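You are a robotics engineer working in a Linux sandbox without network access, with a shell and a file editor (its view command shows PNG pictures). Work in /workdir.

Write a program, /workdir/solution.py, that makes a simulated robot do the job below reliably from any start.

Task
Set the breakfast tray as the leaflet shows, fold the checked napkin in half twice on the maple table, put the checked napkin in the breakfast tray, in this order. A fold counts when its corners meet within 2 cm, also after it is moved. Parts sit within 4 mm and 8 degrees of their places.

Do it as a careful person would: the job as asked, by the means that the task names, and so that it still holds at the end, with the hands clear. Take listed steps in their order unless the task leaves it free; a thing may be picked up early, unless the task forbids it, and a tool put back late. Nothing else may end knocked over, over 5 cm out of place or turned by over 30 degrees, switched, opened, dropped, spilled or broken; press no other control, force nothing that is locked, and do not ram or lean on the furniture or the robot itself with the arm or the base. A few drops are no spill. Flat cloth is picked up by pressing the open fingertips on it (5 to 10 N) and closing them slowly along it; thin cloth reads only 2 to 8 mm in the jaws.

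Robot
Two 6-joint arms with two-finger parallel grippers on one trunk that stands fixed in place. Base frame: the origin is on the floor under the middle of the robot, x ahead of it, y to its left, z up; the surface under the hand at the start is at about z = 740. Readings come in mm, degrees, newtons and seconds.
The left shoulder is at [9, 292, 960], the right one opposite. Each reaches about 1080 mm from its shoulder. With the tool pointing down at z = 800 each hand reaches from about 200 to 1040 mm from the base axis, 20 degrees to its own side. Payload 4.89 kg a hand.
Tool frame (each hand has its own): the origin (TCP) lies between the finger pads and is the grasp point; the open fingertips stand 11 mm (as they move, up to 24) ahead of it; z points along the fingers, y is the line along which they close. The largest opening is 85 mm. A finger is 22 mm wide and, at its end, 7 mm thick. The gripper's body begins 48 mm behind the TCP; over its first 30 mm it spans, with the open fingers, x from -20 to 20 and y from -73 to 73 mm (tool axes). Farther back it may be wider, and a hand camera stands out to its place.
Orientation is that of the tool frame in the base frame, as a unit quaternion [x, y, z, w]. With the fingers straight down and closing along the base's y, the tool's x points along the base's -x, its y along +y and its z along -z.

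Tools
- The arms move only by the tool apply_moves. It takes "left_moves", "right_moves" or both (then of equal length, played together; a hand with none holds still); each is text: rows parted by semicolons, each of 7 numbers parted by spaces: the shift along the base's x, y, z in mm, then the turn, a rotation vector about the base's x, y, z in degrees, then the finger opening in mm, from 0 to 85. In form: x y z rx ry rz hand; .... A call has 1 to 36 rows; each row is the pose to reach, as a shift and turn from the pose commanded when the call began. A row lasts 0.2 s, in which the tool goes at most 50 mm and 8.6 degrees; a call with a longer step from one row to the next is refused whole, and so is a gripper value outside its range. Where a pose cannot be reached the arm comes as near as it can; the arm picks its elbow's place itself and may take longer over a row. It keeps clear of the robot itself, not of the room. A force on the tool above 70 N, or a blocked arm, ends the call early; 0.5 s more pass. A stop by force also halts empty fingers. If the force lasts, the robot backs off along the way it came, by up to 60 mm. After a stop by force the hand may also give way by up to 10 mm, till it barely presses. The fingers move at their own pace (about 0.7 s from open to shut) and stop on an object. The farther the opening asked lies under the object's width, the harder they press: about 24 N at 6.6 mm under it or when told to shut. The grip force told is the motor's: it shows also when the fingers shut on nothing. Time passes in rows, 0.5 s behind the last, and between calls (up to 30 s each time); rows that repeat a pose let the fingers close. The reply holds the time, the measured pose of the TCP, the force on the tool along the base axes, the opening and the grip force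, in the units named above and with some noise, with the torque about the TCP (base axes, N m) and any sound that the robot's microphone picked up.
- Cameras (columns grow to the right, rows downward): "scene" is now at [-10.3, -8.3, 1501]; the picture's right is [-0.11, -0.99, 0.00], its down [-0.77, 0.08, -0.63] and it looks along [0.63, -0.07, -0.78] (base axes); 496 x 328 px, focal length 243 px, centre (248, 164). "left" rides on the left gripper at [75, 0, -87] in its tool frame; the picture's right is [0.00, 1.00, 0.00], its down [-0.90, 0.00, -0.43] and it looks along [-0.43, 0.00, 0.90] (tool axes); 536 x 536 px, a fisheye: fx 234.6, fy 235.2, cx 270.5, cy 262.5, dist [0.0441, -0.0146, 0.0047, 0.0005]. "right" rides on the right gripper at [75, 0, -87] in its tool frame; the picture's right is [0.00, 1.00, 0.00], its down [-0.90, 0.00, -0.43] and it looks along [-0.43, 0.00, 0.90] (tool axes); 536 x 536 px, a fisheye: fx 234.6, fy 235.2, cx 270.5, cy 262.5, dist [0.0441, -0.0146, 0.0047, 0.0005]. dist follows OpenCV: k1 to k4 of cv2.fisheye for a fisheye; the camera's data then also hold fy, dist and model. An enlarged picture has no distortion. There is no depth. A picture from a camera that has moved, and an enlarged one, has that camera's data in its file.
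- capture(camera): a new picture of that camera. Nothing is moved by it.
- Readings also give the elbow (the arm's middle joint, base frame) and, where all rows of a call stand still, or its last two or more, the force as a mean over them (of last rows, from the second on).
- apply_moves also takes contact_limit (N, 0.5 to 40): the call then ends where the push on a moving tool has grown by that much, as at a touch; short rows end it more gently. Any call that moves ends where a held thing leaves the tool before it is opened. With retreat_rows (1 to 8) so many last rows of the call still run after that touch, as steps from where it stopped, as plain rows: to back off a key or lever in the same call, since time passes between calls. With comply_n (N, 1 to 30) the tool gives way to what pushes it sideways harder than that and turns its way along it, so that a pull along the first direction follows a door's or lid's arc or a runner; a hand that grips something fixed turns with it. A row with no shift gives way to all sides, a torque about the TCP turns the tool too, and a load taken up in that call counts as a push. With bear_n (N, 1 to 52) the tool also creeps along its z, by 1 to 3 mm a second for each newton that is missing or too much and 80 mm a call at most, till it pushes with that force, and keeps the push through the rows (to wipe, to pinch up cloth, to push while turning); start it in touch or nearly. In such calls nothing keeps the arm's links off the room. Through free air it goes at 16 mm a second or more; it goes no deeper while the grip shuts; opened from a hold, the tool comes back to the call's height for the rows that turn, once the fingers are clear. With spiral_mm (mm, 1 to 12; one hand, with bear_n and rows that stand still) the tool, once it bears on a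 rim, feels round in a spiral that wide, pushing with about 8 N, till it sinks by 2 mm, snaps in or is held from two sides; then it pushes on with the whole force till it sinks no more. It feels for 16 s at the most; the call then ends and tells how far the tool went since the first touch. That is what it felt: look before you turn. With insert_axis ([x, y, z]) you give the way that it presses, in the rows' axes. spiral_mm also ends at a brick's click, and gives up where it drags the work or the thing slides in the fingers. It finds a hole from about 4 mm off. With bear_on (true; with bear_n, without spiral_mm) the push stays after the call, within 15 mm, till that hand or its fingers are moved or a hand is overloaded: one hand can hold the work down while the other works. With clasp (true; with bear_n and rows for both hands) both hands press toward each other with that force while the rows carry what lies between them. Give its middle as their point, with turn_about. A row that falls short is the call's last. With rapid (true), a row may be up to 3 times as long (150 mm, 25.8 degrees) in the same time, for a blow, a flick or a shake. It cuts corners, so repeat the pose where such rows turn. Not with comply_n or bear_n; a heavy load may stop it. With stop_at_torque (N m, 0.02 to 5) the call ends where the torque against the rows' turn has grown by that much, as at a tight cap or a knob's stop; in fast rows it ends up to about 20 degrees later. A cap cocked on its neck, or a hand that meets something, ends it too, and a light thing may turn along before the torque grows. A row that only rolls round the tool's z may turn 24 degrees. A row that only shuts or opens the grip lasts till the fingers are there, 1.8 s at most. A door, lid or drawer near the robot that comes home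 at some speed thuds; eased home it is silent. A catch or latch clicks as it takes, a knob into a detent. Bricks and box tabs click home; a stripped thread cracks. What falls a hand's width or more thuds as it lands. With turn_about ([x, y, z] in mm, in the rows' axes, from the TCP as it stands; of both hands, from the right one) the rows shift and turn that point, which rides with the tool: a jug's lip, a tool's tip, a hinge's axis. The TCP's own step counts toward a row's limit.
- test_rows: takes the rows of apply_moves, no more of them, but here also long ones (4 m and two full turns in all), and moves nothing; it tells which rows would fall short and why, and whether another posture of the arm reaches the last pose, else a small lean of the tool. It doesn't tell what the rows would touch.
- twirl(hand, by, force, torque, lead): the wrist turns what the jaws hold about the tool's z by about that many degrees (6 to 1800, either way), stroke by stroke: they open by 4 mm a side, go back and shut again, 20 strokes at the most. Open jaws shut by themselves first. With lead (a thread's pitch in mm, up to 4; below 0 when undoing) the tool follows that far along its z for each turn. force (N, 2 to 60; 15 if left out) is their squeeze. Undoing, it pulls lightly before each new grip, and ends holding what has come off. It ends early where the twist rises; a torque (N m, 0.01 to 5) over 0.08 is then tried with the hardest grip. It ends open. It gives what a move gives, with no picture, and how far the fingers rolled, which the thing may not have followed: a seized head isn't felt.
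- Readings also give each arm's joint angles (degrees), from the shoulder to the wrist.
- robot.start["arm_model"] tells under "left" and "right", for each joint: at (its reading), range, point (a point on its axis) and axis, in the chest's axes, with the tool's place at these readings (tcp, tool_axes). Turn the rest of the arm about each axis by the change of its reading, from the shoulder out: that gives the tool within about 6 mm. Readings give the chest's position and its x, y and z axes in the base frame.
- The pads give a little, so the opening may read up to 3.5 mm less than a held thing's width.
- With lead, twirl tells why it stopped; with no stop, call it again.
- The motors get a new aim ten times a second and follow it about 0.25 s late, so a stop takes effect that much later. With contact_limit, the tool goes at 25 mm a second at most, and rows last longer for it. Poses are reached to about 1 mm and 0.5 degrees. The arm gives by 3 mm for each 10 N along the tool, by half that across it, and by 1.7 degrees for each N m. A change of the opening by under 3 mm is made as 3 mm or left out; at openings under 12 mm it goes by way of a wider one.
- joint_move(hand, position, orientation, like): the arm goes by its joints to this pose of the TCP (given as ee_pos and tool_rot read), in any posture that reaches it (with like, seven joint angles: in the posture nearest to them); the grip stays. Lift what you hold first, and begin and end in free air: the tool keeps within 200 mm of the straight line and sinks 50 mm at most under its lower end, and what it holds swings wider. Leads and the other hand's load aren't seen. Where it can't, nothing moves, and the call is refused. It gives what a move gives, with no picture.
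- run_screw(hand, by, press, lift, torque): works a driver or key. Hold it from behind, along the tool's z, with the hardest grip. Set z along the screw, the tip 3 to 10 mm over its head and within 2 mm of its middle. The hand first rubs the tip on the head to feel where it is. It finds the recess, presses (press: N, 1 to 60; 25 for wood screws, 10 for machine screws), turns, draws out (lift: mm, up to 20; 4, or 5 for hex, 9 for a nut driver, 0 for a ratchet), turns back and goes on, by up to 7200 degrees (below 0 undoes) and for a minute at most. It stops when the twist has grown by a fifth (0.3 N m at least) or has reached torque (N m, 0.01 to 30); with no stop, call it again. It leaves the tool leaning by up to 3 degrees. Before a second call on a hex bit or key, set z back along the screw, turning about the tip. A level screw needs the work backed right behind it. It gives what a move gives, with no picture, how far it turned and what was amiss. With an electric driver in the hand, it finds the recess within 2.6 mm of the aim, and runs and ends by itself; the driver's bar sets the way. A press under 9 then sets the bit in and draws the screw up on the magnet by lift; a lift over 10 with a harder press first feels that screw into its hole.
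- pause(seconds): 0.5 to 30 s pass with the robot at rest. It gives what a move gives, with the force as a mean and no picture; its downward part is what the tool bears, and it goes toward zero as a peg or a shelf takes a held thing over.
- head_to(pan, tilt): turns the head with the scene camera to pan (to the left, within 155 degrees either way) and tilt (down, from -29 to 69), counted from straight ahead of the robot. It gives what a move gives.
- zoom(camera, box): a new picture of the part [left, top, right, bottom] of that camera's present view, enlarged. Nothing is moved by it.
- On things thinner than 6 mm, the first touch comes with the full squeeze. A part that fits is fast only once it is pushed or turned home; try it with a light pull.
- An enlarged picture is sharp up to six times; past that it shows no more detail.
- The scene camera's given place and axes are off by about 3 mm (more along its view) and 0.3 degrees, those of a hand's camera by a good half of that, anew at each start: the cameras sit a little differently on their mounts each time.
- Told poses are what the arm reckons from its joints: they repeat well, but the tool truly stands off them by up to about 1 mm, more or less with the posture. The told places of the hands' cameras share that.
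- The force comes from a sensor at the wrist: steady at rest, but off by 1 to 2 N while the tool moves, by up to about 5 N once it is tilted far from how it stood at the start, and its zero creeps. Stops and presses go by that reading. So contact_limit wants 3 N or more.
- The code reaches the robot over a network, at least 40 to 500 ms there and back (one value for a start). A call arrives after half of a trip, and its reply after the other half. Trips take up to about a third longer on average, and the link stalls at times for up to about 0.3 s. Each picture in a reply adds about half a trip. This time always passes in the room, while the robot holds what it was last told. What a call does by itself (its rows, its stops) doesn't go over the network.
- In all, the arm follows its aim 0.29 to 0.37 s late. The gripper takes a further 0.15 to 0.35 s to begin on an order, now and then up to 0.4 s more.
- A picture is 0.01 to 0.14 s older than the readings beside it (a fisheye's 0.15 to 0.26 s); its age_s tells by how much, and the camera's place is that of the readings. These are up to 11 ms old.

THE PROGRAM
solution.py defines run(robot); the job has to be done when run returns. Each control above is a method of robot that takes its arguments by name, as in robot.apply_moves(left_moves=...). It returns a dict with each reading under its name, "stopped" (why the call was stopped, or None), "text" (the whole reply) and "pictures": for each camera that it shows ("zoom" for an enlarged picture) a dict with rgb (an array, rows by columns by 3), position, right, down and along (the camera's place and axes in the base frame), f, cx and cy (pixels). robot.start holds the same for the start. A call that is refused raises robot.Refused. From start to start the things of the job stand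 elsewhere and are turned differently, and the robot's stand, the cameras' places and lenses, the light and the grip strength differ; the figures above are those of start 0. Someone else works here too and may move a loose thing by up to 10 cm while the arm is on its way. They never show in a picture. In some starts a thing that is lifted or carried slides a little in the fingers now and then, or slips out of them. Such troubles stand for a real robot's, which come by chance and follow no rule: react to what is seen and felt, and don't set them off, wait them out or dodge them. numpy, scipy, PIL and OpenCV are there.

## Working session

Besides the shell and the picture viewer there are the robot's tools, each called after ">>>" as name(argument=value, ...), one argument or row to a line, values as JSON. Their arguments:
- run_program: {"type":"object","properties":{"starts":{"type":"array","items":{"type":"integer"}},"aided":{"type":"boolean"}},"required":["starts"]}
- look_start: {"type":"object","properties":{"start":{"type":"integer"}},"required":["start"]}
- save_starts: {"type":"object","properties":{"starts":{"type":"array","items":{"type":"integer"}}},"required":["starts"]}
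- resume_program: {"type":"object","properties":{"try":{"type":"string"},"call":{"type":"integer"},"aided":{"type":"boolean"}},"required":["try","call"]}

Start 0 reads:
time_s: 0.0
left_ee_pos: [555.3, 77.8, 1060.2]
left_tool_rot: [0.0, 1.0, 0.0, 0.0]
left_ft_force: [0.0, 0.0, 0.0]
left_wrist_torque: [0.0, 0.0, 0.0]
left_gripper_width: 85.2
left_grip_force: 0.0
left_joint angles: [21.7, 13.7, 0.0, 86.6, 100.4, 90.0, 21.8]
left_elbow: [150.9, 376.0, 1373.1]
right_ee_pos: [517.7, -428.3, 1040.8]
right_tool_rot: [0.0, 1.0, 0.001, 0.0]
right_ft_force: [0.0, 0.0, 0.0]
right_wrist_torque: [0.0, 0.0, 0.0]
right_gripper_width: 85.2
right_grip_force: 0.0
right_joint angles: [-18.1, -5.6, 0.0, 110.4, 104.8, 89.9, -18.1]
right_elbow: [23.0, -401.0, 1382.9]
chest position: [-0.2, 0.1, 960.0]
chest axes: [[1.0, 0.0, 0.0], [0.0, 1.0, 0.0], [0.0, 0.0, 1.0]]
head pan, tilt: [-6.3, 50.9]
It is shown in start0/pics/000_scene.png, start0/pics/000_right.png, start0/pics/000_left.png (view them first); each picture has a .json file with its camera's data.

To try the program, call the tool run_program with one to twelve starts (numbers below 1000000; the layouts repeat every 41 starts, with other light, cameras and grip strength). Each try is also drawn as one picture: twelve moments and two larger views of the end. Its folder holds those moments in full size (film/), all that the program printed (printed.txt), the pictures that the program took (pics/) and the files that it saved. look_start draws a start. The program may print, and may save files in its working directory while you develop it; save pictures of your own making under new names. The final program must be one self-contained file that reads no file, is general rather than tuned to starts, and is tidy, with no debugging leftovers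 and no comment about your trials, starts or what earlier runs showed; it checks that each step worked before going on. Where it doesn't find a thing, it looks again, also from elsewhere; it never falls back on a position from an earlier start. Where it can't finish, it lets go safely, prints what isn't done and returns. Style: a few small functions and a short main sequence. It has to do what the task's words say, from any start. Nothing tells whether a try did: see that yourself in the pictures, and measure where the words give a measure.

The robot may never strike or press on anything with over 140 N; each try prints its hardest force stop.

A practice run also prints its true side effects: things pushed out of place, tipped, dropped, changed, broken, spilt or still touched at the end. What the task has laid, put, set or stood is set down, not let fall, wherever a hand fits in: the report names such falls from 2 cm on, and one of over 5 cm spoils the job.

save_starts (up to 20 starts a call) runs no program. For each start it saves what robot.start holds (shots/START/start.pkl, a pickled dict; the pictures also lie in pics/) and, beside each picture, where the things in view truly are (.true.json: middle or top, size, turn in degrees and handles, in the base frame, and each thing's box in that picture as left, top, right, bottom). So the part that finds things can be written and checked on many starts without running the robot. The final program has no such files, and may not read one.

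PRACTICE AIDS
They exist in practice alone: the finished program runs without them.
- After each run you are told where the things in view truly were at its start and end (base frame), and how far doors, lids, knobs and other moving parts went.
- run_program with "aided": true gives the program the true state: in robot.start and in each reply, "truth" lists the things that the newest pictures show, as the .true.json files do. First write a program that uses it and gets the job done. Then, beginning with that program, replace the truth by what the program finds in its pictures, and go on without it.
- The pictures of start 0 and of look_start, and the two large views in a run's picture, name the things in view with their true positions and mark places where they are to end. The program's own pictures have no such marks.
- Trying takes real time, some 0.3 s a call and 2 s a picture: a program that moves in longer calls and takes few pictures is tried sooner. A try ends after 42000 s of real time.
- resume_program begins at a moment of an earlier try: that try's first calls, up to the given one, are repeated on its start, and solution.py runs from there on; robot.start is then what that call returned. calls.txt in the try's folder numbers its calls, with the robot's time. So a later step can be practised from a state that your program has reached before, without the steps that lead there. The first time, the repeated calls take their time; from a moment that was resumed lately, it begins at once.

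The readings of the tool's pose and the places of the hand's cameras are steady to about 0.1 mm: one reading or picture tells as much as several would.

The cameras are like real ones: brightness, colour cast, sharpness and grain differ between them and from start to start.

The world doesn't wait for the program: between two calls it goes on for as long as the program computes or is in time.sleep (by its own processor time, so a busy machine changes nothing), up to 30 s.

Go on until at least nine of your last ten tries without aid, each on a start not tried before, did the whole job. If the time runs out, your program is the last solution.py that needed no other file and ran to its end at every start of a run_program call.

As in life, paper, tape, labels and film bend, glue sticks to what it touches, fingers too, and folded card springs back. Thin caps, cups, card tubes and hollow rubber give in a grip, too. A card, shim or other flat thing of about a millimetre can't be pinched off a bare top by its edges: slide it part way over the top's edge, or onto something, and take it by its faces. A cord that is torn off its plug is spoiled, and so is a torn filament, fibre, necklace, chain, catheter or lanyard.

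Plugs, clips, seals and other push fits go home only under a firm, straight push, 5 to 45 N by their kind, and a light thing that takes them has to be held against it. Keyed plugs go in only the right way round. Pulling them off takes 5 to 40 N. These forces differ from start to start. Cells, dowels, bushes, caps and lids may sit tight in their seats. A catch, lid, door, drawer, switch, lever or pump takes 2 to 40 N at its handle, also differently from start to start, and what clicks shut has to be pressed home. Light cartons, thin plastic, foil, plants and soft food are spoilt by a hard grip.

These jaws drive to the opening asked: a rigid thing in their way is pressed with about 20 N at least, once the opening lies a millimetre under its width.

```bash
cd /workdir; ls -laR . | head -50; for f in start0/pics/*.json; do echo $f; cat $f; echo; done; nproc; free -g; python3 -V; python3 -c "import numpy, scipy, cv2, PIL; print(numpy.__version__, scipy.__version__, cv2.__version__, PIL.__version__)"
```

```text
.:
total 16
drwxr-xr-x  4 agent agent 4096 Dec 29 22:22 .
drwxr-xr-x 22 root  root  4096 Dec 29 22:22 ..
drwxr-xr-x  2 agent agent 4096 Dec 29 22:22 pics
drwxr-xr-x  3 agent agent 4096 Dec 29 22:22 start0

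./pics:
total 8
drwxr-xr-x 2 agent agent 4096 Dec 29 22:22 .
drwxr-xr-x 4 agent agent 4096 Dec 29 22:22 ..

./start0:
total 12
drwxr-xr-x 3 agent agent 4096 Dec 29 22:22 .
drwxr-xr-x 4 agent agent 4096 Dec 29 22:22 ..
drwxr-xr-x 2 agent agent 4096 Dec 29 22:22 pics

./start0/pics:
total 988
drwxr-xr-x 2 agent agent   4096 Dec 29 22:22 .
drwxr-xr-x 3 agent agent   4096 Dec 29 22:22 ..
-rw-r--r-- 1 agent agent    268 Jan  1  1970 000_left.json
-rw-r--r-- 1 agent agent 360660 Jan  1  1970 000_left.png
-rw-r--r-- 1 agent agent    269 Jan  1  1970 000_right.json
-rw-r--r-- 1 agent agent 338609 Jan  1  1970 000_right.png
-rw-r--r-- 1 agent agent    194 Jan  1  1970 000_scene.json
-rw-r--r-- 1 agent agent 283809 Jan  1  1970 000_scene.png
start0/pics/000_left.json
{"position": [479.9, 78.4, 1147.6], "right": [0.0001, 1.0, 0.0007], "down": [0.9025, -0.0004, 0.4309], "along": [0.4309, 0.0007, -0.9025], "f": 234.6, "cx": 270.5, "cy": 262.5, "fy": 235.2, "dist": [0.0441, -0.0146, 0.0047, 0.0005], "model": "fisheye", "age_s": 0.189}
start0/pics/000_right.json
{"position": [442.8, -427.8, 1129.1], "right": [0.001, 1.0, 0.0022], "down": [0.9022, -0.0019, 0.4312], "along": [0.4312, 0.0015, -0.9022], "f": 234.6, "cx": 270.5, "cy": 262.5, "fy": 235.2, "dist": [0.0441, -0.0146, 0.0047, 0.0005], "model": "fisheye", "age_s": 0.208}
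start0/pics/000_scene.json
{"position": [-10.3, -8.3, 1501.0], "right": [-0.1091, -0.994, 0.0], "down": [-0.7709, 0.0846, -0.6313], "along": [0.6275, -0.0689, -0.7755], "f": 243.3, "cx": 248.0, "cy": 164.0, "age_s": 0.02}
2
               total        used        free      shared  buff/cache   available
Mem:               3           0           3           0           0           3
Swap:              0           0           0
Python 3.13.15
2.3.5 1.16.1 4.12.0 12.3.0
```

View /workdir/start0/pics/000_scene.png

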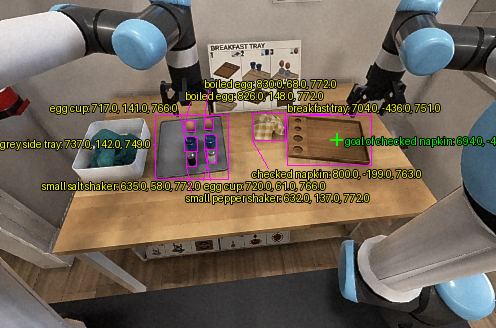

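View /workdir/start0/pics/000_right.png

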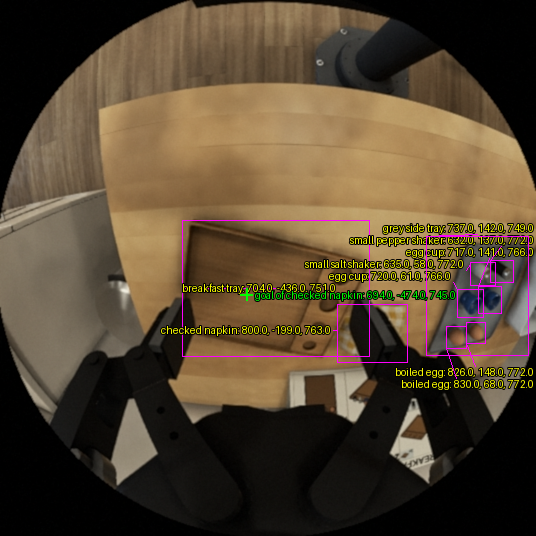

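View /workdir/start0/pics/000_left.png

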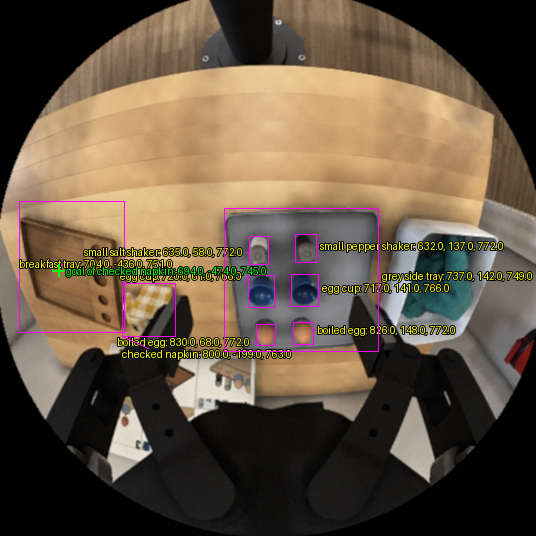

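>>> save_starts(
  starts=[0,1,2,3,4,5,6,7,8,9,10,11,12,13,14,15,16,17,18,19],
)

```text
shots/0: start.pkl, pics/000_scene.true.json, pics/000_right.true.json, pics/000_left.true.json
shots/1: start.pkl, pics/000_scene.true.json, pics/000_right.true.json, pics/000_left.true.json
shots/2: start.pkl, pics/000_scene.true.json, pics/000_right.true.json, pics/000_left.true.json
shots/3: start.pkl, pics/000_scene.true.json, pics/000_right.true.json, pics/000_left.true.json
shots/4: start.pkl, pics/000_scene.true.json, pics/000_right.true.json, pics/000_left.true.json
shots/5: start.pkl, pics/000_scene.true.json, pics/000_right.true.json, pics/000_left.true.json
shots/6: start.pkl, pics/000_scene.true.json, pics/000_right.true.json, pics/000_left.true.json
shots/7: start.pkl, pics/000_scene.true.json, pics/000_right.true.json, pics/000_left.true.json
shots/8: start.pkl, pics/000_scene.true.json, pics/000_right.true.json, pics/000_left.true.json
shots/9: start.pkl, pics/000_scene.true.json, pics/000_right.true.json, pics/000_left.true.json
shots/10: start.pkl, pics/000_scene.true.json, pics/000_right.true.json, pics/000_left.true.json
shots/11: start.pkl, pics/000_scene.true.json, pics/000_right.true.json, pics/000_left.true.json
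shots/12: start.pkl, pics/000_scene.true.json, pics/000_right.true.json, pics/000_left.true.json
shots/13: start.pkl, pics/000_scene.true.json, pics/000_right.true.json, pics/000_left.true.json
shots/14: start.pkl, pics/000_scene.true.json, pics/000_right.true.json, pics/000_left.true.json
shots/15: start.pkl, pics/000_scene.true.json, pics/000_right.true.json, pics/000_left.true.json
shots/16: start.pkl, pics/000_scene.true.json, pics/000_right.true.json, pics/000_left.true.json
shots/17: start.pkl, pics/000_scene.true.json, pics/000_right.true.json, pics/000_left.true.json
shots/18: start.pkl, pics/000_scene.true.json, pics/000_right.true.json, pics/000_left.true.json
shots/19: start.pkl, pics/000_scene.true.json, pics/000_right.true.json, pics/000_left.true.json
```

```bash
cd /workdir; ls shots shots/0 shots/0/pics; cat shots/0/pics/000_scene.true.json; echo; python3 -c "
import pickle
d=pickle.load(open('shots/0/start.pkl','rb'))
for k,v in d.items():
    if k=='pictures':
        for c,p in v.items(): print(c,{a:(b if a!='rgb' else b.shape) for a,b in p.items()})
    else: print(k,repr(v))
"
```

```text
shots:
0
1
10
11
12
13
14
15
16
17
18
19
2
3
4
5
6
7
8
9

shots/0:
pics
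start.pkl

shots/0/pics:
000_left.json
000_left.png
000_left.true.json
000_right.json
000_right.png
000_right.true.json
000_scene.json
000_scene.png
000_scene.true.json
{"time_s": 0.0, "things": [{"name": "breakfast tray", "centre": [704.0, -436.0, 751.0], "size": [250.0, 330.0, 22.0], "yaw": -14.0, "tilt": 0, "foot_top_z": [740.0, 762.0], "box": [287, 115, 371, 165]}, {"name": "egg cup", "centre": [717.0, 141.0, 766.0], "size": [49.0, 49.0, 44.0], "yaw": -87.0, "tilt": 0, "foot_top_z": [744.0, 788.0], "box": [184, 136, 197, 151]}, {"name": "boiled egg", "centre": [826.0, 148.0, 772.0], "size": [42.0, 40.0, 56.0], "yaw": -87.0, "tilt": 3, "foot_top_z": [743.0, 801.0], "box": [185, 120, 195, 131]}, {"name": "egg cup", "centre": [720.0, 61.0, 766.0], "size": [49.0, 49.0, 44.0], "yaw": -87.0, "tilt": 0, "foot_top_z": [744.0, 788.0], "box": [204, 134, 216, 149]}, {"name": "boiled egg", "centre": [830.0, 68.0, 772.0], "size": [42.0, 40.0, 56.0], "yaw": -87.0, "tilt": 3, "foot_top_z": [743.0, 801.0], "box": [204, 118, 213, 129]}, {"name": "small salt shaker", "centre": [635.0, 58.0, 772.0], "size": [30.0, 30.0, 57.0], "yaw": -87.0, "tilt": 0, "foot_top_z": [744.0, 801.0], "box": [207, 149, 216, 163]}, {"name": "small pepper shaker", "centre": [632.0, 137.0, 772.0], "size": [30.0, 30.0, 57.0], "yaw": -87.0, "tilt": 0, "foot_top_z": [744.0, 801.0], "box": [186, 151, 196, 166]}, {"name": "checked napkin", "centre": [800.0, -199.0, 763.0], "corners": [[756.0, -267.0, 741.0], [856.0, -261.0, 741.0], [850.0, -143.0, 749.0], [730.0, -129.0, 750.0]], "top_z": 806.0, "own_corners": [[850.0, -143.0, 749.0], [838.0, -255.0, 741.0], [856.0, -261.0, 741.0], [728.0, -199.0, 741.0]], "lies_open": 0.2, "box": [252, 113, 285, 140]}, {"name": "maple table", "top": [722.0, -90.0, 740.0], "size":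 [1280.0, 780.0], "yaw": -90.0}, {"name": "breakfast tray", "top": [694.0, -474.0, 745.0], "size": [236.0, 238.0], "yaw": -14.0}, {"name": "grey side tray", "centre": [737.0, 142.0, 749.0], "size": [280.0, 330.0, 18.0], "yaw": -87.0, "tilt": 0, "foot_top_z": [740.0, 758.0], "box": [155, 115, 228, 179]}]}
stopped None
text 'time_s: 0.0\nleft_ee_pos: [555.3, 77.8, 1060.2]\nleft_tool_rot: [0.0, 1.0, 0.0, 0.0]\nleft_ft_force: [0.0, 0.0, 0.0]\nleft_wrist_torque: [0.0, 0.0, 0.0]\nleft_gripper_width: 85.2\nleft_grip_force: 0.0\nleft_joint angles: [21.7, 13.7, 0.0, 86.6, 100.4, 90.0, 21.8]\nleft_elbow: [150.9, 376.0, 1373.1]\nright_ee_pos: [517.7, -428.3, 1040.8]\nright_tool_rot: [0.0, 1.0, 0.001, 0.0]\nright_ft_force: [0.0, 0.0, 0.0]\nright_wrist_torque: [0.0, 0.0, 0.0]\nright_gripper_width: 85.2\nright_grip_force: 0.0\nright_joint angles: [-18.1, -5.6, 0.0, 110.4, 104.8, 89.9, -18.1]\nright_elbow: [23.0, -401.0, 1382.9]\nchest position: [-0.2, 0.1, 960.0]\nchest axes: [[1.0, 0.0, 0.0], [0.0, 1.0, 0.0], [0.0, 0.0, 1.0]]\nhead pan, tilt: [-6.3, 50.9]'
time_s 0.0
left_ee_pos [555.3, 77.8, 1060.2]
left_tool_rot [0.0, 1.0, 0.0, 0.0]
left_ft_force [0.0, 0.0, 0.0]
left_wrist_torque [0.0, 0.0, 0.0]
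left_gripper_width 85.2
left_grip_force 0.0
left_joint angles [21.7, 13.7, 0.0, 86.6, 100.4, 90.0, 21.8]
left_elbow [150.9, 376.0, 1373.1]
right_ee_pos [517.7, -428.3, 1040.8]
right_tool_rot [0.0, 1.0, 0.001, 0.0]
right_ft_force [0.0, 0.0, 0.0]
right_wrist_torque [0.0, 0.0, 0.0]
right_gripper_width 85.2
right_grip_force 0.0
right_joint angles [-18.1, -5.6, 0.0, 110.4, 104.8, 89.9, -18.1]
right_elbow [23.0, -401.0, 1382.9]
chest position [-0.2, 0.1, 960.0]
chest axes [[1.0, 0.0, 0.0], [0.0, 1.0, 0.0], [0.0, 0.0, 1.0]]
head pan, tilt [-6.3, 50.9]
scene {'position': array([ -10.3,   -8.3, 1501. ]), 'right': array([-0.1091, -0.994 ,  0.    ]), 'down': array([-0.7709,  0.0846, -0.6313]), 'along': array([ 0.6275, -0.0689, -0.7755]), 'f': 243.3, 'cx': 248.0, 'cy': 164.0, 'age_s': 0.02, 'rgb': (328, 496, 3)}
right {'position': array([ 442.8, -427.8, 1129.1]), 'right': array([0.001 , 1.    , 0.0022]), 'down': array([ 0.9022, -0.0019,  0.4312]), 'along': array([ 0.4312,  0.0015, -0.9022]), 'f': 234.6, 'cx': 270.5, 'cy': 262.5, 'fy': 235.2, 'dist': array([ 0.0441, -0.0146,  0.0047,  0.0005]), 'model': 'fisheye', 'age_s': 0.208, 'rgb': (536, 536, 3)}
left {'position': array([ 479.9,   78.4, 1147.6]), 'right': array([1.e-04, 1.e+00, 7.e-04]), 'down': array([ 9.025e-01, -4.000e-04,  4.309e-01]), 'along': array([ 4.309e-01,  7.000e-04, -9.025e-01]), 'f': 234.6, 'cx': 270.5, 'cy': 262.5, 'fy': 235.2, 'dist': array([ 0.0441, -0.0146,  0.0047,  0.0005]), 'model': 'fisheye', 'age_s': 0.189, 'rgb': (536, 536, 3)}
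arm_model {'left': {'at': [21.75, 13.74, 0.0, 86.63, 100.37, 89.99, 21.75], 'range': [[-170.0, 170.0], [-95.0, 112.0], [0.0, 0.0], [2.0, 164.0], [-66.0, 273.0], [-170.0, 170.0], [-175.0, 175.0]], 'point': [[60.0, 420.0, 0.0], [8.9, 291.8, 0.0], [8.9, 291.8, 0.0], [151.1, 376.1, 412.8], [509.3, 233.2, 342.3], [462.3, 115.3, 342.3], [555.1, 78.2, 242.4]], 'axis': [[0.0, 0.0, -1.0], [0.3705, 0.9288, 0.0], [0.0, 0.0, 0.0], [0.3705, 0.9288, 0.0], [-0.3705, -0.9288, 0.0], [0.9288, -0.3705, 0.0001], [-0.0001, 0.0002, 1.0]], 'slides': [False, False, False, False, False, False, False], 'tcp': [555.2, 78.2, 100.3], 'tool_axes': [[-1.0, -0.0001, -0.0001], [-0.0001, 1.0, -0.0002], [0.0001, -0.0002, -1.0]]}, 'right': {'at': [-18.1, -5.57, 0.0, 110.39, 104.8, 89.93, -18.05], 'range': [[-170.0, 170.0], [-95.0, 112.0], [0.0, 0.0], [2.0, 164.0], [-66.0, 273.0], [-170.0, 170.0], [-175.0, 175.0]], 'point': [[60.0, -420.0, 0.0], [102.9, -288.8, 0.0], [102.9, -288.8, 0.0], [23.0, -400.5, 423.0], [383.2, -518.3, 322.7], [422.6, -397.6, 322.7], [517.7, -428.5, 222.7]], 'axis': [[0.0, 0.0, 1.0], [0.3107, 0.9505, 0.0], [0.0, 0.0, 0.0], [0.3107, 0.9505, 0.0], [-0.3107, -0.9505, 0.0], [-0.9505, 0.3107, 0.0002], [0.0001, 0.0012, -1.0]], 'slides': [False, False, False, False, False, False, False], 'tcp': [517.7, -428.3, 80.7], 'tool_axes': [[-1.0, 0.0008, -0.0001], [0.0008, 1.0, 0.0012], [0.0001, 0.0012, -1.0]]}}
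```

>>> save_starts(
  starts=[20,21,22,23,24,25,26,27,28,29,30,31,32,33,34,35,36,37,38,39],
)

```text
shots/20: start.pkl, pics/000_scene.true.json, pics/000_right.true.json, pics/000_left.true.json
shots/21: start.pkl, pics/000_scene.true.json, pics/000_right.true.json, pics/000_left.true.json
shots/22: start.pkl, pics/000_scene.true.json, pics/000_right.true.json, pics/000_left.true.json
shots/23: start.pkl, pics/000_scene.true.json, pics/000_right.true.json, pics/000_left.true.json
shots/24: start.pkl, pics/000_scene.true.json, pics/000_right.true.json, pics/000_left.true.json
shots/25: start.pkl, pics/000_scene.true.json, pics/000_right.true.json, pics/000_left.true.json
shots/26: start.pkl, pics/000_scene.true.json, pics/000_right.true.json, pics/000_left.true.json
shots/27: start.pkl, pics/000_scene.true.json, pics/000_right.true.json, pics/000_left.true.json
shots/28: start.pkl, pics/000_scene.true.json, pics/000_right.true.json, pics/000_left.true.json
shots/29: start.pkl, pics/000_scene.true.json, pics/000_right.true.json, pics/000_left.true.json
shots/30: start.pkl, pics/000_scene.true.json, pics/000_right.true.json, pics/000_left.true.json
shots/31: start.pkl, pics/000_scene.true.json, pics/000_right.true.json, pics/000_left.true.json
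shots/32: start.pkl, pics/000_scene.true.json, pics/000_right.true.json, pics/000_left.true.json
shots/33: start.pkl, pics/000_scene.true.json, pics/000_right.true.json, pics/000_left.true.json
shots/34: start.pkl, pics/000_scene.true.json, pics/000_right.true.json, pics/000_left.true.json
shots/35: start.pkl, pics/000_scene.true.json, pics/000_right.true.json, pics/000_left.true.json
shots/36: start.pkl, pics/000_scene.true.json, pics/000_right.true.json, pics/000_left.true.json
shots/37: start.pkl, pics/000_scene.true.json, pics/000_right.true.json, pics/000_left.true.json
shots/38: start.pkl, pics/000_scene.true.json, pics/000_right.true.json, pics/000_left.true.json
shots/39: start.pkl, pics/000_scene.true.json, pics/000_right.true.json, pics/000_left.true.json
```

```bash
cd /workdir; mkdir -p dev view; cat > dev/mont.py <<'E'
import pickle,cv2,numpy as np,sys
def mont(ims,cols):
    h=max(i.shape[0] for i in ims);w=max(i.shape[1] for i in ims)
    rows=(len(ims)+cols-1)//cols
    M=np.zeros((rows*h,cols*w,3),np.uint8)
    for k,i in enumerate(ims):
        M[k//cols*h:k//cols*h+i.shape[0],k%cols*w:k%cols*w+i.shape[1]]=i
    return M
if __name__=='__main__':
  for a in (0,20):
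    ims=[]
    for s in range(a,a+20):
        d=pickle.load(open(f'shots/{s}/start.pkl','rb'))
        im=d['pictures']['scene']['rgb'][:,:,::-1].copy()
        cv2.putText(im,str(s),(5,25),0,0.9,(0,255,255),2)
        ims.append(im)
    cv2.imwrite(f'view/m{a}.png',mont(ims,4))
E
python3 dev/mont.py; python3 -c "
import json
for s in range(40):
    T=json.load(open(f'shots/{s}/pics/000_scene.true.json'))['things']
    print(s,end=' ')
    for t in T:
        n=t['name']
        if n in('breakfast tray','grey side tray') and 'centre' in t: print(n[:5],t['centre'],t['size'],t['yaw'],end=' | ')
        elif 'napkin' in n: print(n,t['centre'],t.get('lies_open'),t.get('top_z'),end=' | ')
        elif 'table' in n: print(n,t['top'],t['size'],t['yaw'],end=' | ')
    print(len(T))
"
```

```text
0 break [704.0, -436.0, 751.0] [250.0, 330.0, 22.0] -14.0 | checked napkin [800.0, -199.0, 763.0] 0.2 806.0 | maple table [722.0, -90.0, 740.0] [1280.0, 780.0] -90.0 | grey  [737.0, 142.0, 749.0] [280.0, 330.0, 18.0] -87.0 | 11
1 break [684.0, -299.0, 751.0] [250.0, 330.0, 22.0] -56.0 | checked napkin [735.0, -46.0, 763.0] 0.22 802.0 | maple table [722.0, 10.0, 740.0] [1280.0, 780.0] -90.0 | grey  [738.0, 228.0, 749.0] [280.0, 330.0, 18.0] -88.0 | 13
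2 break [817.0, -522.0, 751.0] [250.0, 330.0, 22.0] 79.0 | checked napkin [761.0, -177.0, 762.0] 0.21 815.0 | maple table [722.0, -40.0, 740.0] [1280.0, 780.0] -90.0 | grey  [742.0, 178.0, 749.0] [280.0, 330.0, 18.0] -89.0 | 11
3 break [852.0, -486.0, 751.0] [250.0, 330.0, 22.0] -94.0 | checked napkin [672.0, -176.0, 761.0] 0.25 802.0 | maple table [722.0, -40.0, 740.0] [1280.0, 780.0] -90.0 | grey  [734.0, 207.0, 749.0] [280.0, 330.0, 18.0] -87.0 | 11
4 break [866.0, -555.0, 751.0] [250.0, 330.0, 22.0] 88.0 | checked napkin [811.0, -218.0, 762.0] 0.21 801.0 | maple table [722.0, -90.0, 740.0] [1280.0, 780.0] -90.0 | 12
5 break [678.0, -298.0, 751.0] [250.0, 330.0, 22.0] -112.0 | checked napkin [736.0, -84.0, 762.0] 0.22 806.0 | maple table [722.0, 10.0, 740.0] [1280.0, 780.0] -90.0 | grey  [734.0, 246.0, 749.0] [280.0, 330.0, 18.0] -91.0 | 11
6 break [862.0, -451.0, 751.0] [250.0, 330.0, 22.0] 80.0 | checked napkin [700.0, -134.0, 762.0] 0.24 803.0 | maple table [722.0, 10.0, 740.0] [1280.0, 780.0] -90.0 | grey  [754.0, 235.0, 749.0] [280.0, 330.0, 18.0] -91.0 | 11
7 break [754.0, -591.0, 751.0] [250.0, 330.0, 22.0] 154.0 | checked napkin [824.0, -295.0, 760.0] 0.25 791.0 | maple table [772.0, -190.0, 740.0] [1280.0, 780.0] -90.0 | grey  [796.0, 46.0, 749.0] [280.0, 330.0, 18.0] -89.0 | 13
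8 break [665.0, -620.0, 751.0] [250.0, 330.0, 22.0] 82.0 | checked napkin [746.0, -263.0, 757.0] 0.26 798.0 | maple table [722.0, -190.0, 740.0] [1280.0, 780.0] -90.0 | 13
9 break [733.0, -459.0, 751.0] [250.0, 330.0, 22.0] -94.0 | checked napkin [753.0, -158.0, 761.0] 0.29 812.0 | maple table [722.0, -90.0, 740.0] [1280.0, 780.0] -90.0 | grey  [738.0, 161.0, 749.0] [280.0, 330.0, 18.0] -90.0 | 13
10 break [690.0, -314.0, 751.0] [250.0, 330.0, 22.0] -119.0 | checked napkin [711.0, -99.0, 760.0] 0.21 803.0 | maple table [722.0, 10.0, 740.0] [1280.0, 780.0] -90.0 | grey  [741.0, 236.0, 749.0] [280.0, 330.0, 18.0] -93.0 | 13
11 break [806.0, -638.0, 751.0] [250.0, 330.0, 22.0] 89.0 | checked napkin [797.0, -260.0, 762.0] 0.22 808.0 | maple table [772.0, -190.0, 740.0] [1280.0, 780.0] -90.0 | grey  [784.0, 34.0, 749.0] [280.0, 330.0, 18.0] -92.0 | 11
12 break [727.0, -546.0, 751.0] [250.0, 330.0, 22.0] -22.0 | checked napkin [739.0, -268.0, 764.0] 0.22 804.0 | maple table [722.0, -140.0, 740.0] [1280.0, 780.0] -90.0 | grey  [729.0, 97.0, 749.0] [280.0, 330.0, 18.0] -91.0 | 11
13 break [687.0, -573.0, 751.0] [250.0, 330.0, 22.0] -94.0 | checked napkin [835.0, -255.0, 762.0] 0.21 800.0 | maple table [772.0, -140.0, 740.0] [1280.0, 780.0] -90.0 | grey  [789.0, 99.0, 749.0] [280.0, 330.0, 18.0] -92.0 | 11
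14 break [724.0, -459.0, 751.0] [250.0, 330.0, 22.0] -90.0 | checked napkin [729.0, -212.0, 761.0] 0.21 802.0 | maple table [722.0, -140.0, 740.0] [1280.0, 780.0] -90.0 | grey  [740.0, 88.0, 749.0] [280.0, 330.0, 18.0] -88.0 | 11
15 break [759.0, -534.0, 751.0] [250.0, 330.0, 22.0] -34.0 | checked napkin [830.0, -308.0, 762.0] 0.26 808.0 | maple table [772.0, -190.0, 740.0] [1280.0, 780.0] -90.0 | grey  [788.0, 40.0, 749.0] [280.0, 330.0, 18.0] -88.0 | 13
16 break [717.0, -450.0, 751.0] [250.0, 330.0, 22.0] -6.0 | checked napkin [698.0, -156.0, 759.0] 0.24 795.0 | maple table [722.0, -90.0, 740.0] [1280.0, 780.0] -90.0 | grey  [743.0, 138.0, 749.0] [280.0, 330.0, 18.0] -95.0 | 11
17 break [723.0, -439.0, 751.0] [250.0, 330.0, 22.0] 28.0 | checked napkin [799.0, -161.0, 762.0] 0.21 796.0 | maple table [722.0, -90.0, 740.0] [1280.0, 780.0] -90.0 | grey  [742.0, 138.0, 749.0] [280.0, 330.0, 18.0] -86.0 | 11
18 break [680.0, -494.0, 751.0] [250.0, 330.0, 22.0] -30.0 | checked napkin [731.0, -172.0, 758.0] 0.23 807.0 | maple table [722.0, -90.0, 740.0] [1280.0, 780.0] -90.0 | grey  [730.0, 129.0, 749.0] [280.0, 330.0, 18.0] -87.0 | 11
19 break [694.0, -445.0, 751.0] [250.0, 330.0, 22.0] -141.0 | checked napkin [778.0, -220.0, 763.0] 0.23 806.0 | maple table [722.0, -90.0, 740.0] [1280.0, 780.0] -90.0 | grey  [739.0, 136.0, 749.0] [280.0, 330.0, 18.0] -82.0 | 13
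20 break [710.0, -597.0, 751.0] [250.0, 330.0, 22.0] -74.0 | checked napkin [789.0, -221.0, 759.0] 0.26 797.0 | maple table [772.0, -140.0, 740.0] [1280.0, 780.0] -90.0 | grey  [807.0, 80.0, 749.0] [280.0, 330.0, 18.0] -90.0 | 11
21 break [691.0, -414.0, 751.0] [250.0, 330.0, 22.0] -95.0 | checked napkin [774.0, -222.0, 764.0] 0.2 807.0 | maple table [722.0, -90.0, 740.0] [1280.0, 780.0] -90.0 | grey  [757.0, 130.0, 749.0] [280.0, 330.0, 18.0] -90.0 | 11
22 break [704.0, -456.0, 751.0] [250.0, 330.0, 22.0] -29.0 | checked napkin [770.0, -217.0, 763.0] 0.2 798.0 | maple table [722.0, -90.0, 740.0] [1280.0, 780.0] -90.0 | grey  [757.0, 130.0, 749.0] [280.0, 330.0, 18.0] -90.0 | 13
23 break [794.0, -478.0, 751.0] [250.0, 330.0, 22.0] 90.0 | checked napkin [768.0, -175.0, 763.0] 0.21 809.0 | maple table [772.0, -140.0, 740.0] [1280.0, 780.0] -90.0 | 12
24 break [690.0, -399.0, 751.0] [250.0, 330.0, 22.0] -98.0 | checked napkin [781.0, -229.0, 765.0] 0.21 804.0 | maple table [722.0, -90.0, 740.0] [1280.0, 780.0] -90.0 | grey  [730.0, 166.0, 749.0] [280.0, 330.0, 18.0] -91.0 | 11
25 break [569.0, -589.0, 751.0] [250.0, 330.0, 22.0] -107.0 | checked napkin [733.0, -218.0, 760.0] 0.21 798.0 | maple table [722.0, -140.0, 740.0] [1280.0, 780.0] -90.0 | 12
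26 break [693.0, -428.0, 751.0] [250.0, 330.0, 22.0] -97.0 | checked napkin [760.0, -118.0, 760.0] 0.21 799.0 | maple table [722.0, -40.0, 740.0] [1280.0, 780.0] -90.0 | grey  [733.0, 171.0, 749.0] [280.0, 330.0, 18.0] -85.0 | 11
27 break [690.0, -444.0, 751.0] [250.0, 330.0, 22.0] -55.0 | checked napkin [757.0, -183.0, 761.0] 0.21 803.0 | maple table [722.0, -90.0, 740.0] [1280.0, 780.0] -90.0 | grey  [733.0, 150.0, 749.0] [280.0, 330.0, 18.0] -93.0 | 11
28 break [773.0, -475.0, 751.0] [250.0, 330.0, 22.0] 33.0 | checked napkin [755.0, -155.0, 760.0] 0.22 793.0 | maple table [772.0, -90.0, 740.0] [1280.0, 780.0] -90.0 | grey  [784.0, 139.0, 749.0] [280.0, 330.0, 18.0] -88.0 | 11
29 break [868.0, -621.0, 751.0] [250.0, 330.0, 22.0] 74.0 | checked napkin [693.0, -296.0, 762.0] 0.26 806.0 | maple table [722.0, -140.0, 740.0] [1280.0, 780.0] -90.0 | grey  [739.0, 90.0, 749.0] [280.0, 330.0, 18.0] -91.0 | 13
30 break [742.0, -442.0, 751.0] [250.0, 330.0, 22.0] -176.0 | checked napkin [828.0, -183.0, 760.0] 0.22 798.0 | maple table [772.0, -90.0, 740.0] [1280.0, 780.0] -90.0 | grey  [798.0, 152.0, 749.0] [280.0, 330.0, 18.0] -87.0 | 11
31 break [694.0, -433.0, 751.0] [250.0, 330.0, 22.0] -147.0 | checked napkin [725.0, -186.0, 758.0] 0.24 791.0 | maple table [722.0, -90.0, 740.0] [1280.0, 780.0] -90.0 | grey  [744.0, 142.0, 749.0] [280.0, 330.0, 18.0] -88.0 | 11
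32 break [720.0, -450.0, 751.0] [250.0, 330.0, 22.0] -95.0 | checked napkin [780.0, -217.0, 758.0] 0.23 795.0 | maple table [722.0, -90.0, 740.0] [1280.0, 780.0] -90.0 | grey  [743.0, 147.0, 749.0] [280.0, 330.0, 18.0] -89.0 | 11
33 break [713.0, -462.0, 751.0] [250.0, 330.0, 22.0] -97.0 | checked napkin [715.0, -218.0, 761.0] 0.24 793.0 | maple table [722.0, -140.0, 740.0] [1280.0, 780.0] -90.0 | grey  [751.0, 90.0, 749.0] [280.0, 330.0, 18.0] -90.0 | 11
34 break [802.0, -563.0, 751.0] [250.0, 330.0, 22.0] 82.0 | checked napkin [778.0, -242.0, 764.0] 0.22 805.0 | maple table [722.0, -90.0, 740.0] [1280.0, 780.0] -90.0 | grey  [757.0, 130.0, 749.0] [280.0, 330.0, 18.0] -90.0 | 11
35 break [701.0, -580.0, 751.0] [250.0, 330.0, 22.0] -105.0 | checked napkin [770.0, -253.0, 763.0] 0.23 801.0 | maple table [722.0, -140.0, 740.0] [1280.0, 780.0] -90.0 | grey  [746.0, 97.0, 749.0] [280.0, 330.0, 18.0] -90.0 | 11
36 break [772.0, -433.0, 751.0] [250.0, 330.0, 22.0] 167.0 | checked napkin [810.0, -148.0, 761.0] 0.21 802.0 | maple table [772.0, -90.0, 740.0] [1280.0, 780.0] -90.0 | grey  [783.0, 132.0, 749.0] [280.0, 330.0, 18.0] -86.0 | 13
37 break [745.0, -538.0, 751.0] [250.0, 330.0, 22.0] -13.0 | checked napkin [713.0, -224.0, 760.0] 0.23 796.0 | maple table [722.0, -140.0, 740.0] [1280.0, 780.0] -90.0 | grey  [734.0, 103.0, 749.0] [280.0, 330.0, 18.0] -88.0 | 11
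38 break [856.0, -512.0, 751.0] [250.0, 330.0, 22.0] 100.0 | checked napkin [753.0, -199.0, 761.0] 0.21 803.0 | maple table [722.0, -40.0, 740.0] [1280.0, 780.0] -90.0 | grey  [741.0, 186.0, 749.0] [280.0, 330.0, 18.0] -91.0 | 11
39 break [707.0, -451.0, 751.0] [250.0, 330.0, 22.0] -74.0 | checked napkin [808.0, -212.0, 763.0] 0.24 798.0 | maple table [722.0, -90.0, 740.0] [1280.0, 780.0] -90.0 | grey  [754.0, 132.0, 749.0] [280.0, 330.0, 18.0] -90.0 | 11
```

View /workdir/view/m0.png

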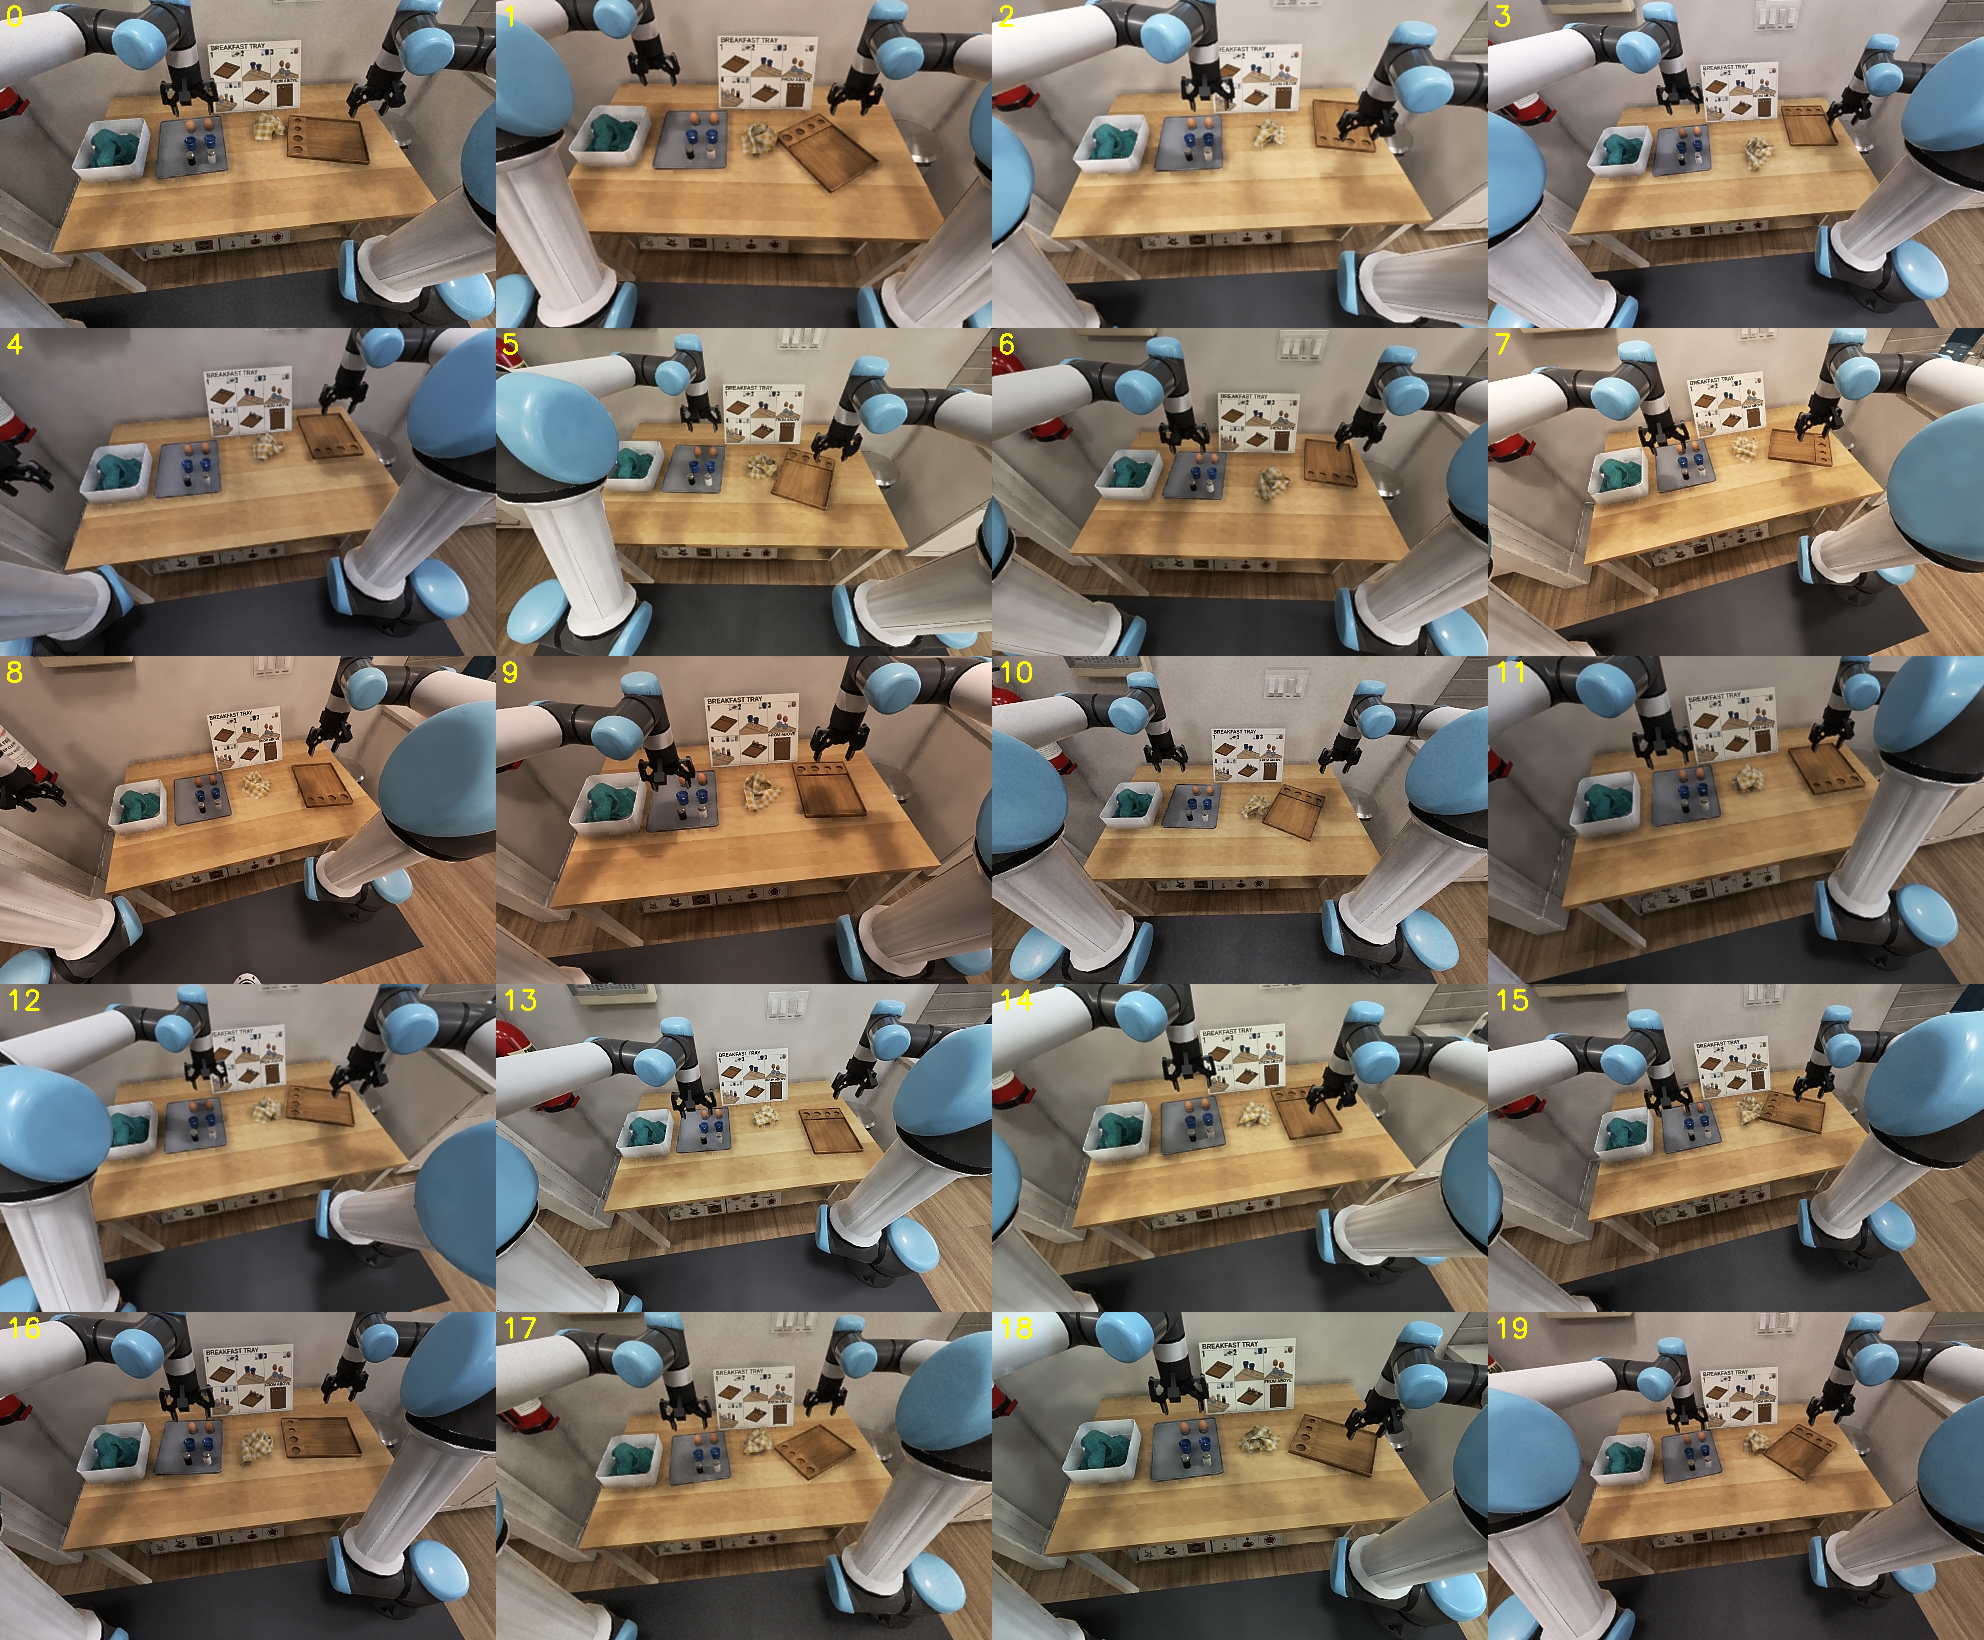

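```bash
cd /workdir; cat > solution.py <<'E'
import numpy as np, cv2
def proj(p,P):
    d=np.array(P,float)-p['position']
    return np.array([p['cx']+p['f']*d@p['right']/(d@p['along']),p['cy']+p['f']*d@p['down']/(d@p['along'])])
def run(robot):
    s=robot.start
    print(s.keys())
    T={t['name']:t for t in s['truth']['things']} if isinstance(s['truth'],dict) else {t['name']:t for t in s['truth']}
    print(s['truth'])
    p=s['pictures']['scene']
    tb=T['maple table']['top']
    c=proj(p,[tb[0]+290,tb[1]-100,880])
    r=robot.zoom(camera='scene',box=[int(c[0]-55),int(c[1]-42),int(c[0]+55),int(c[1]+42)])
    print(r['text']); print({k:(v if k!='rgb' else v.shape) for k,v in r['pictures']['zoom'].items()})
    for n in ('checked napkin','grey side tray'):
        if n in T:
            c=proj(p,T[n]['centre'])
            r=robot.zoom(camera='scene',box=[int(c[0]-42),int(c[1]-28),int(c[0]+42),int(c[1]+28)])
    r=robot.apply_moves(left_moves='0 0 10 0 0 0 85')
    print(r['text']); print(r.keys(), r['pictures'].keys())
    print([m for m in dir(robot)])
E

```

```text
(no output)
```

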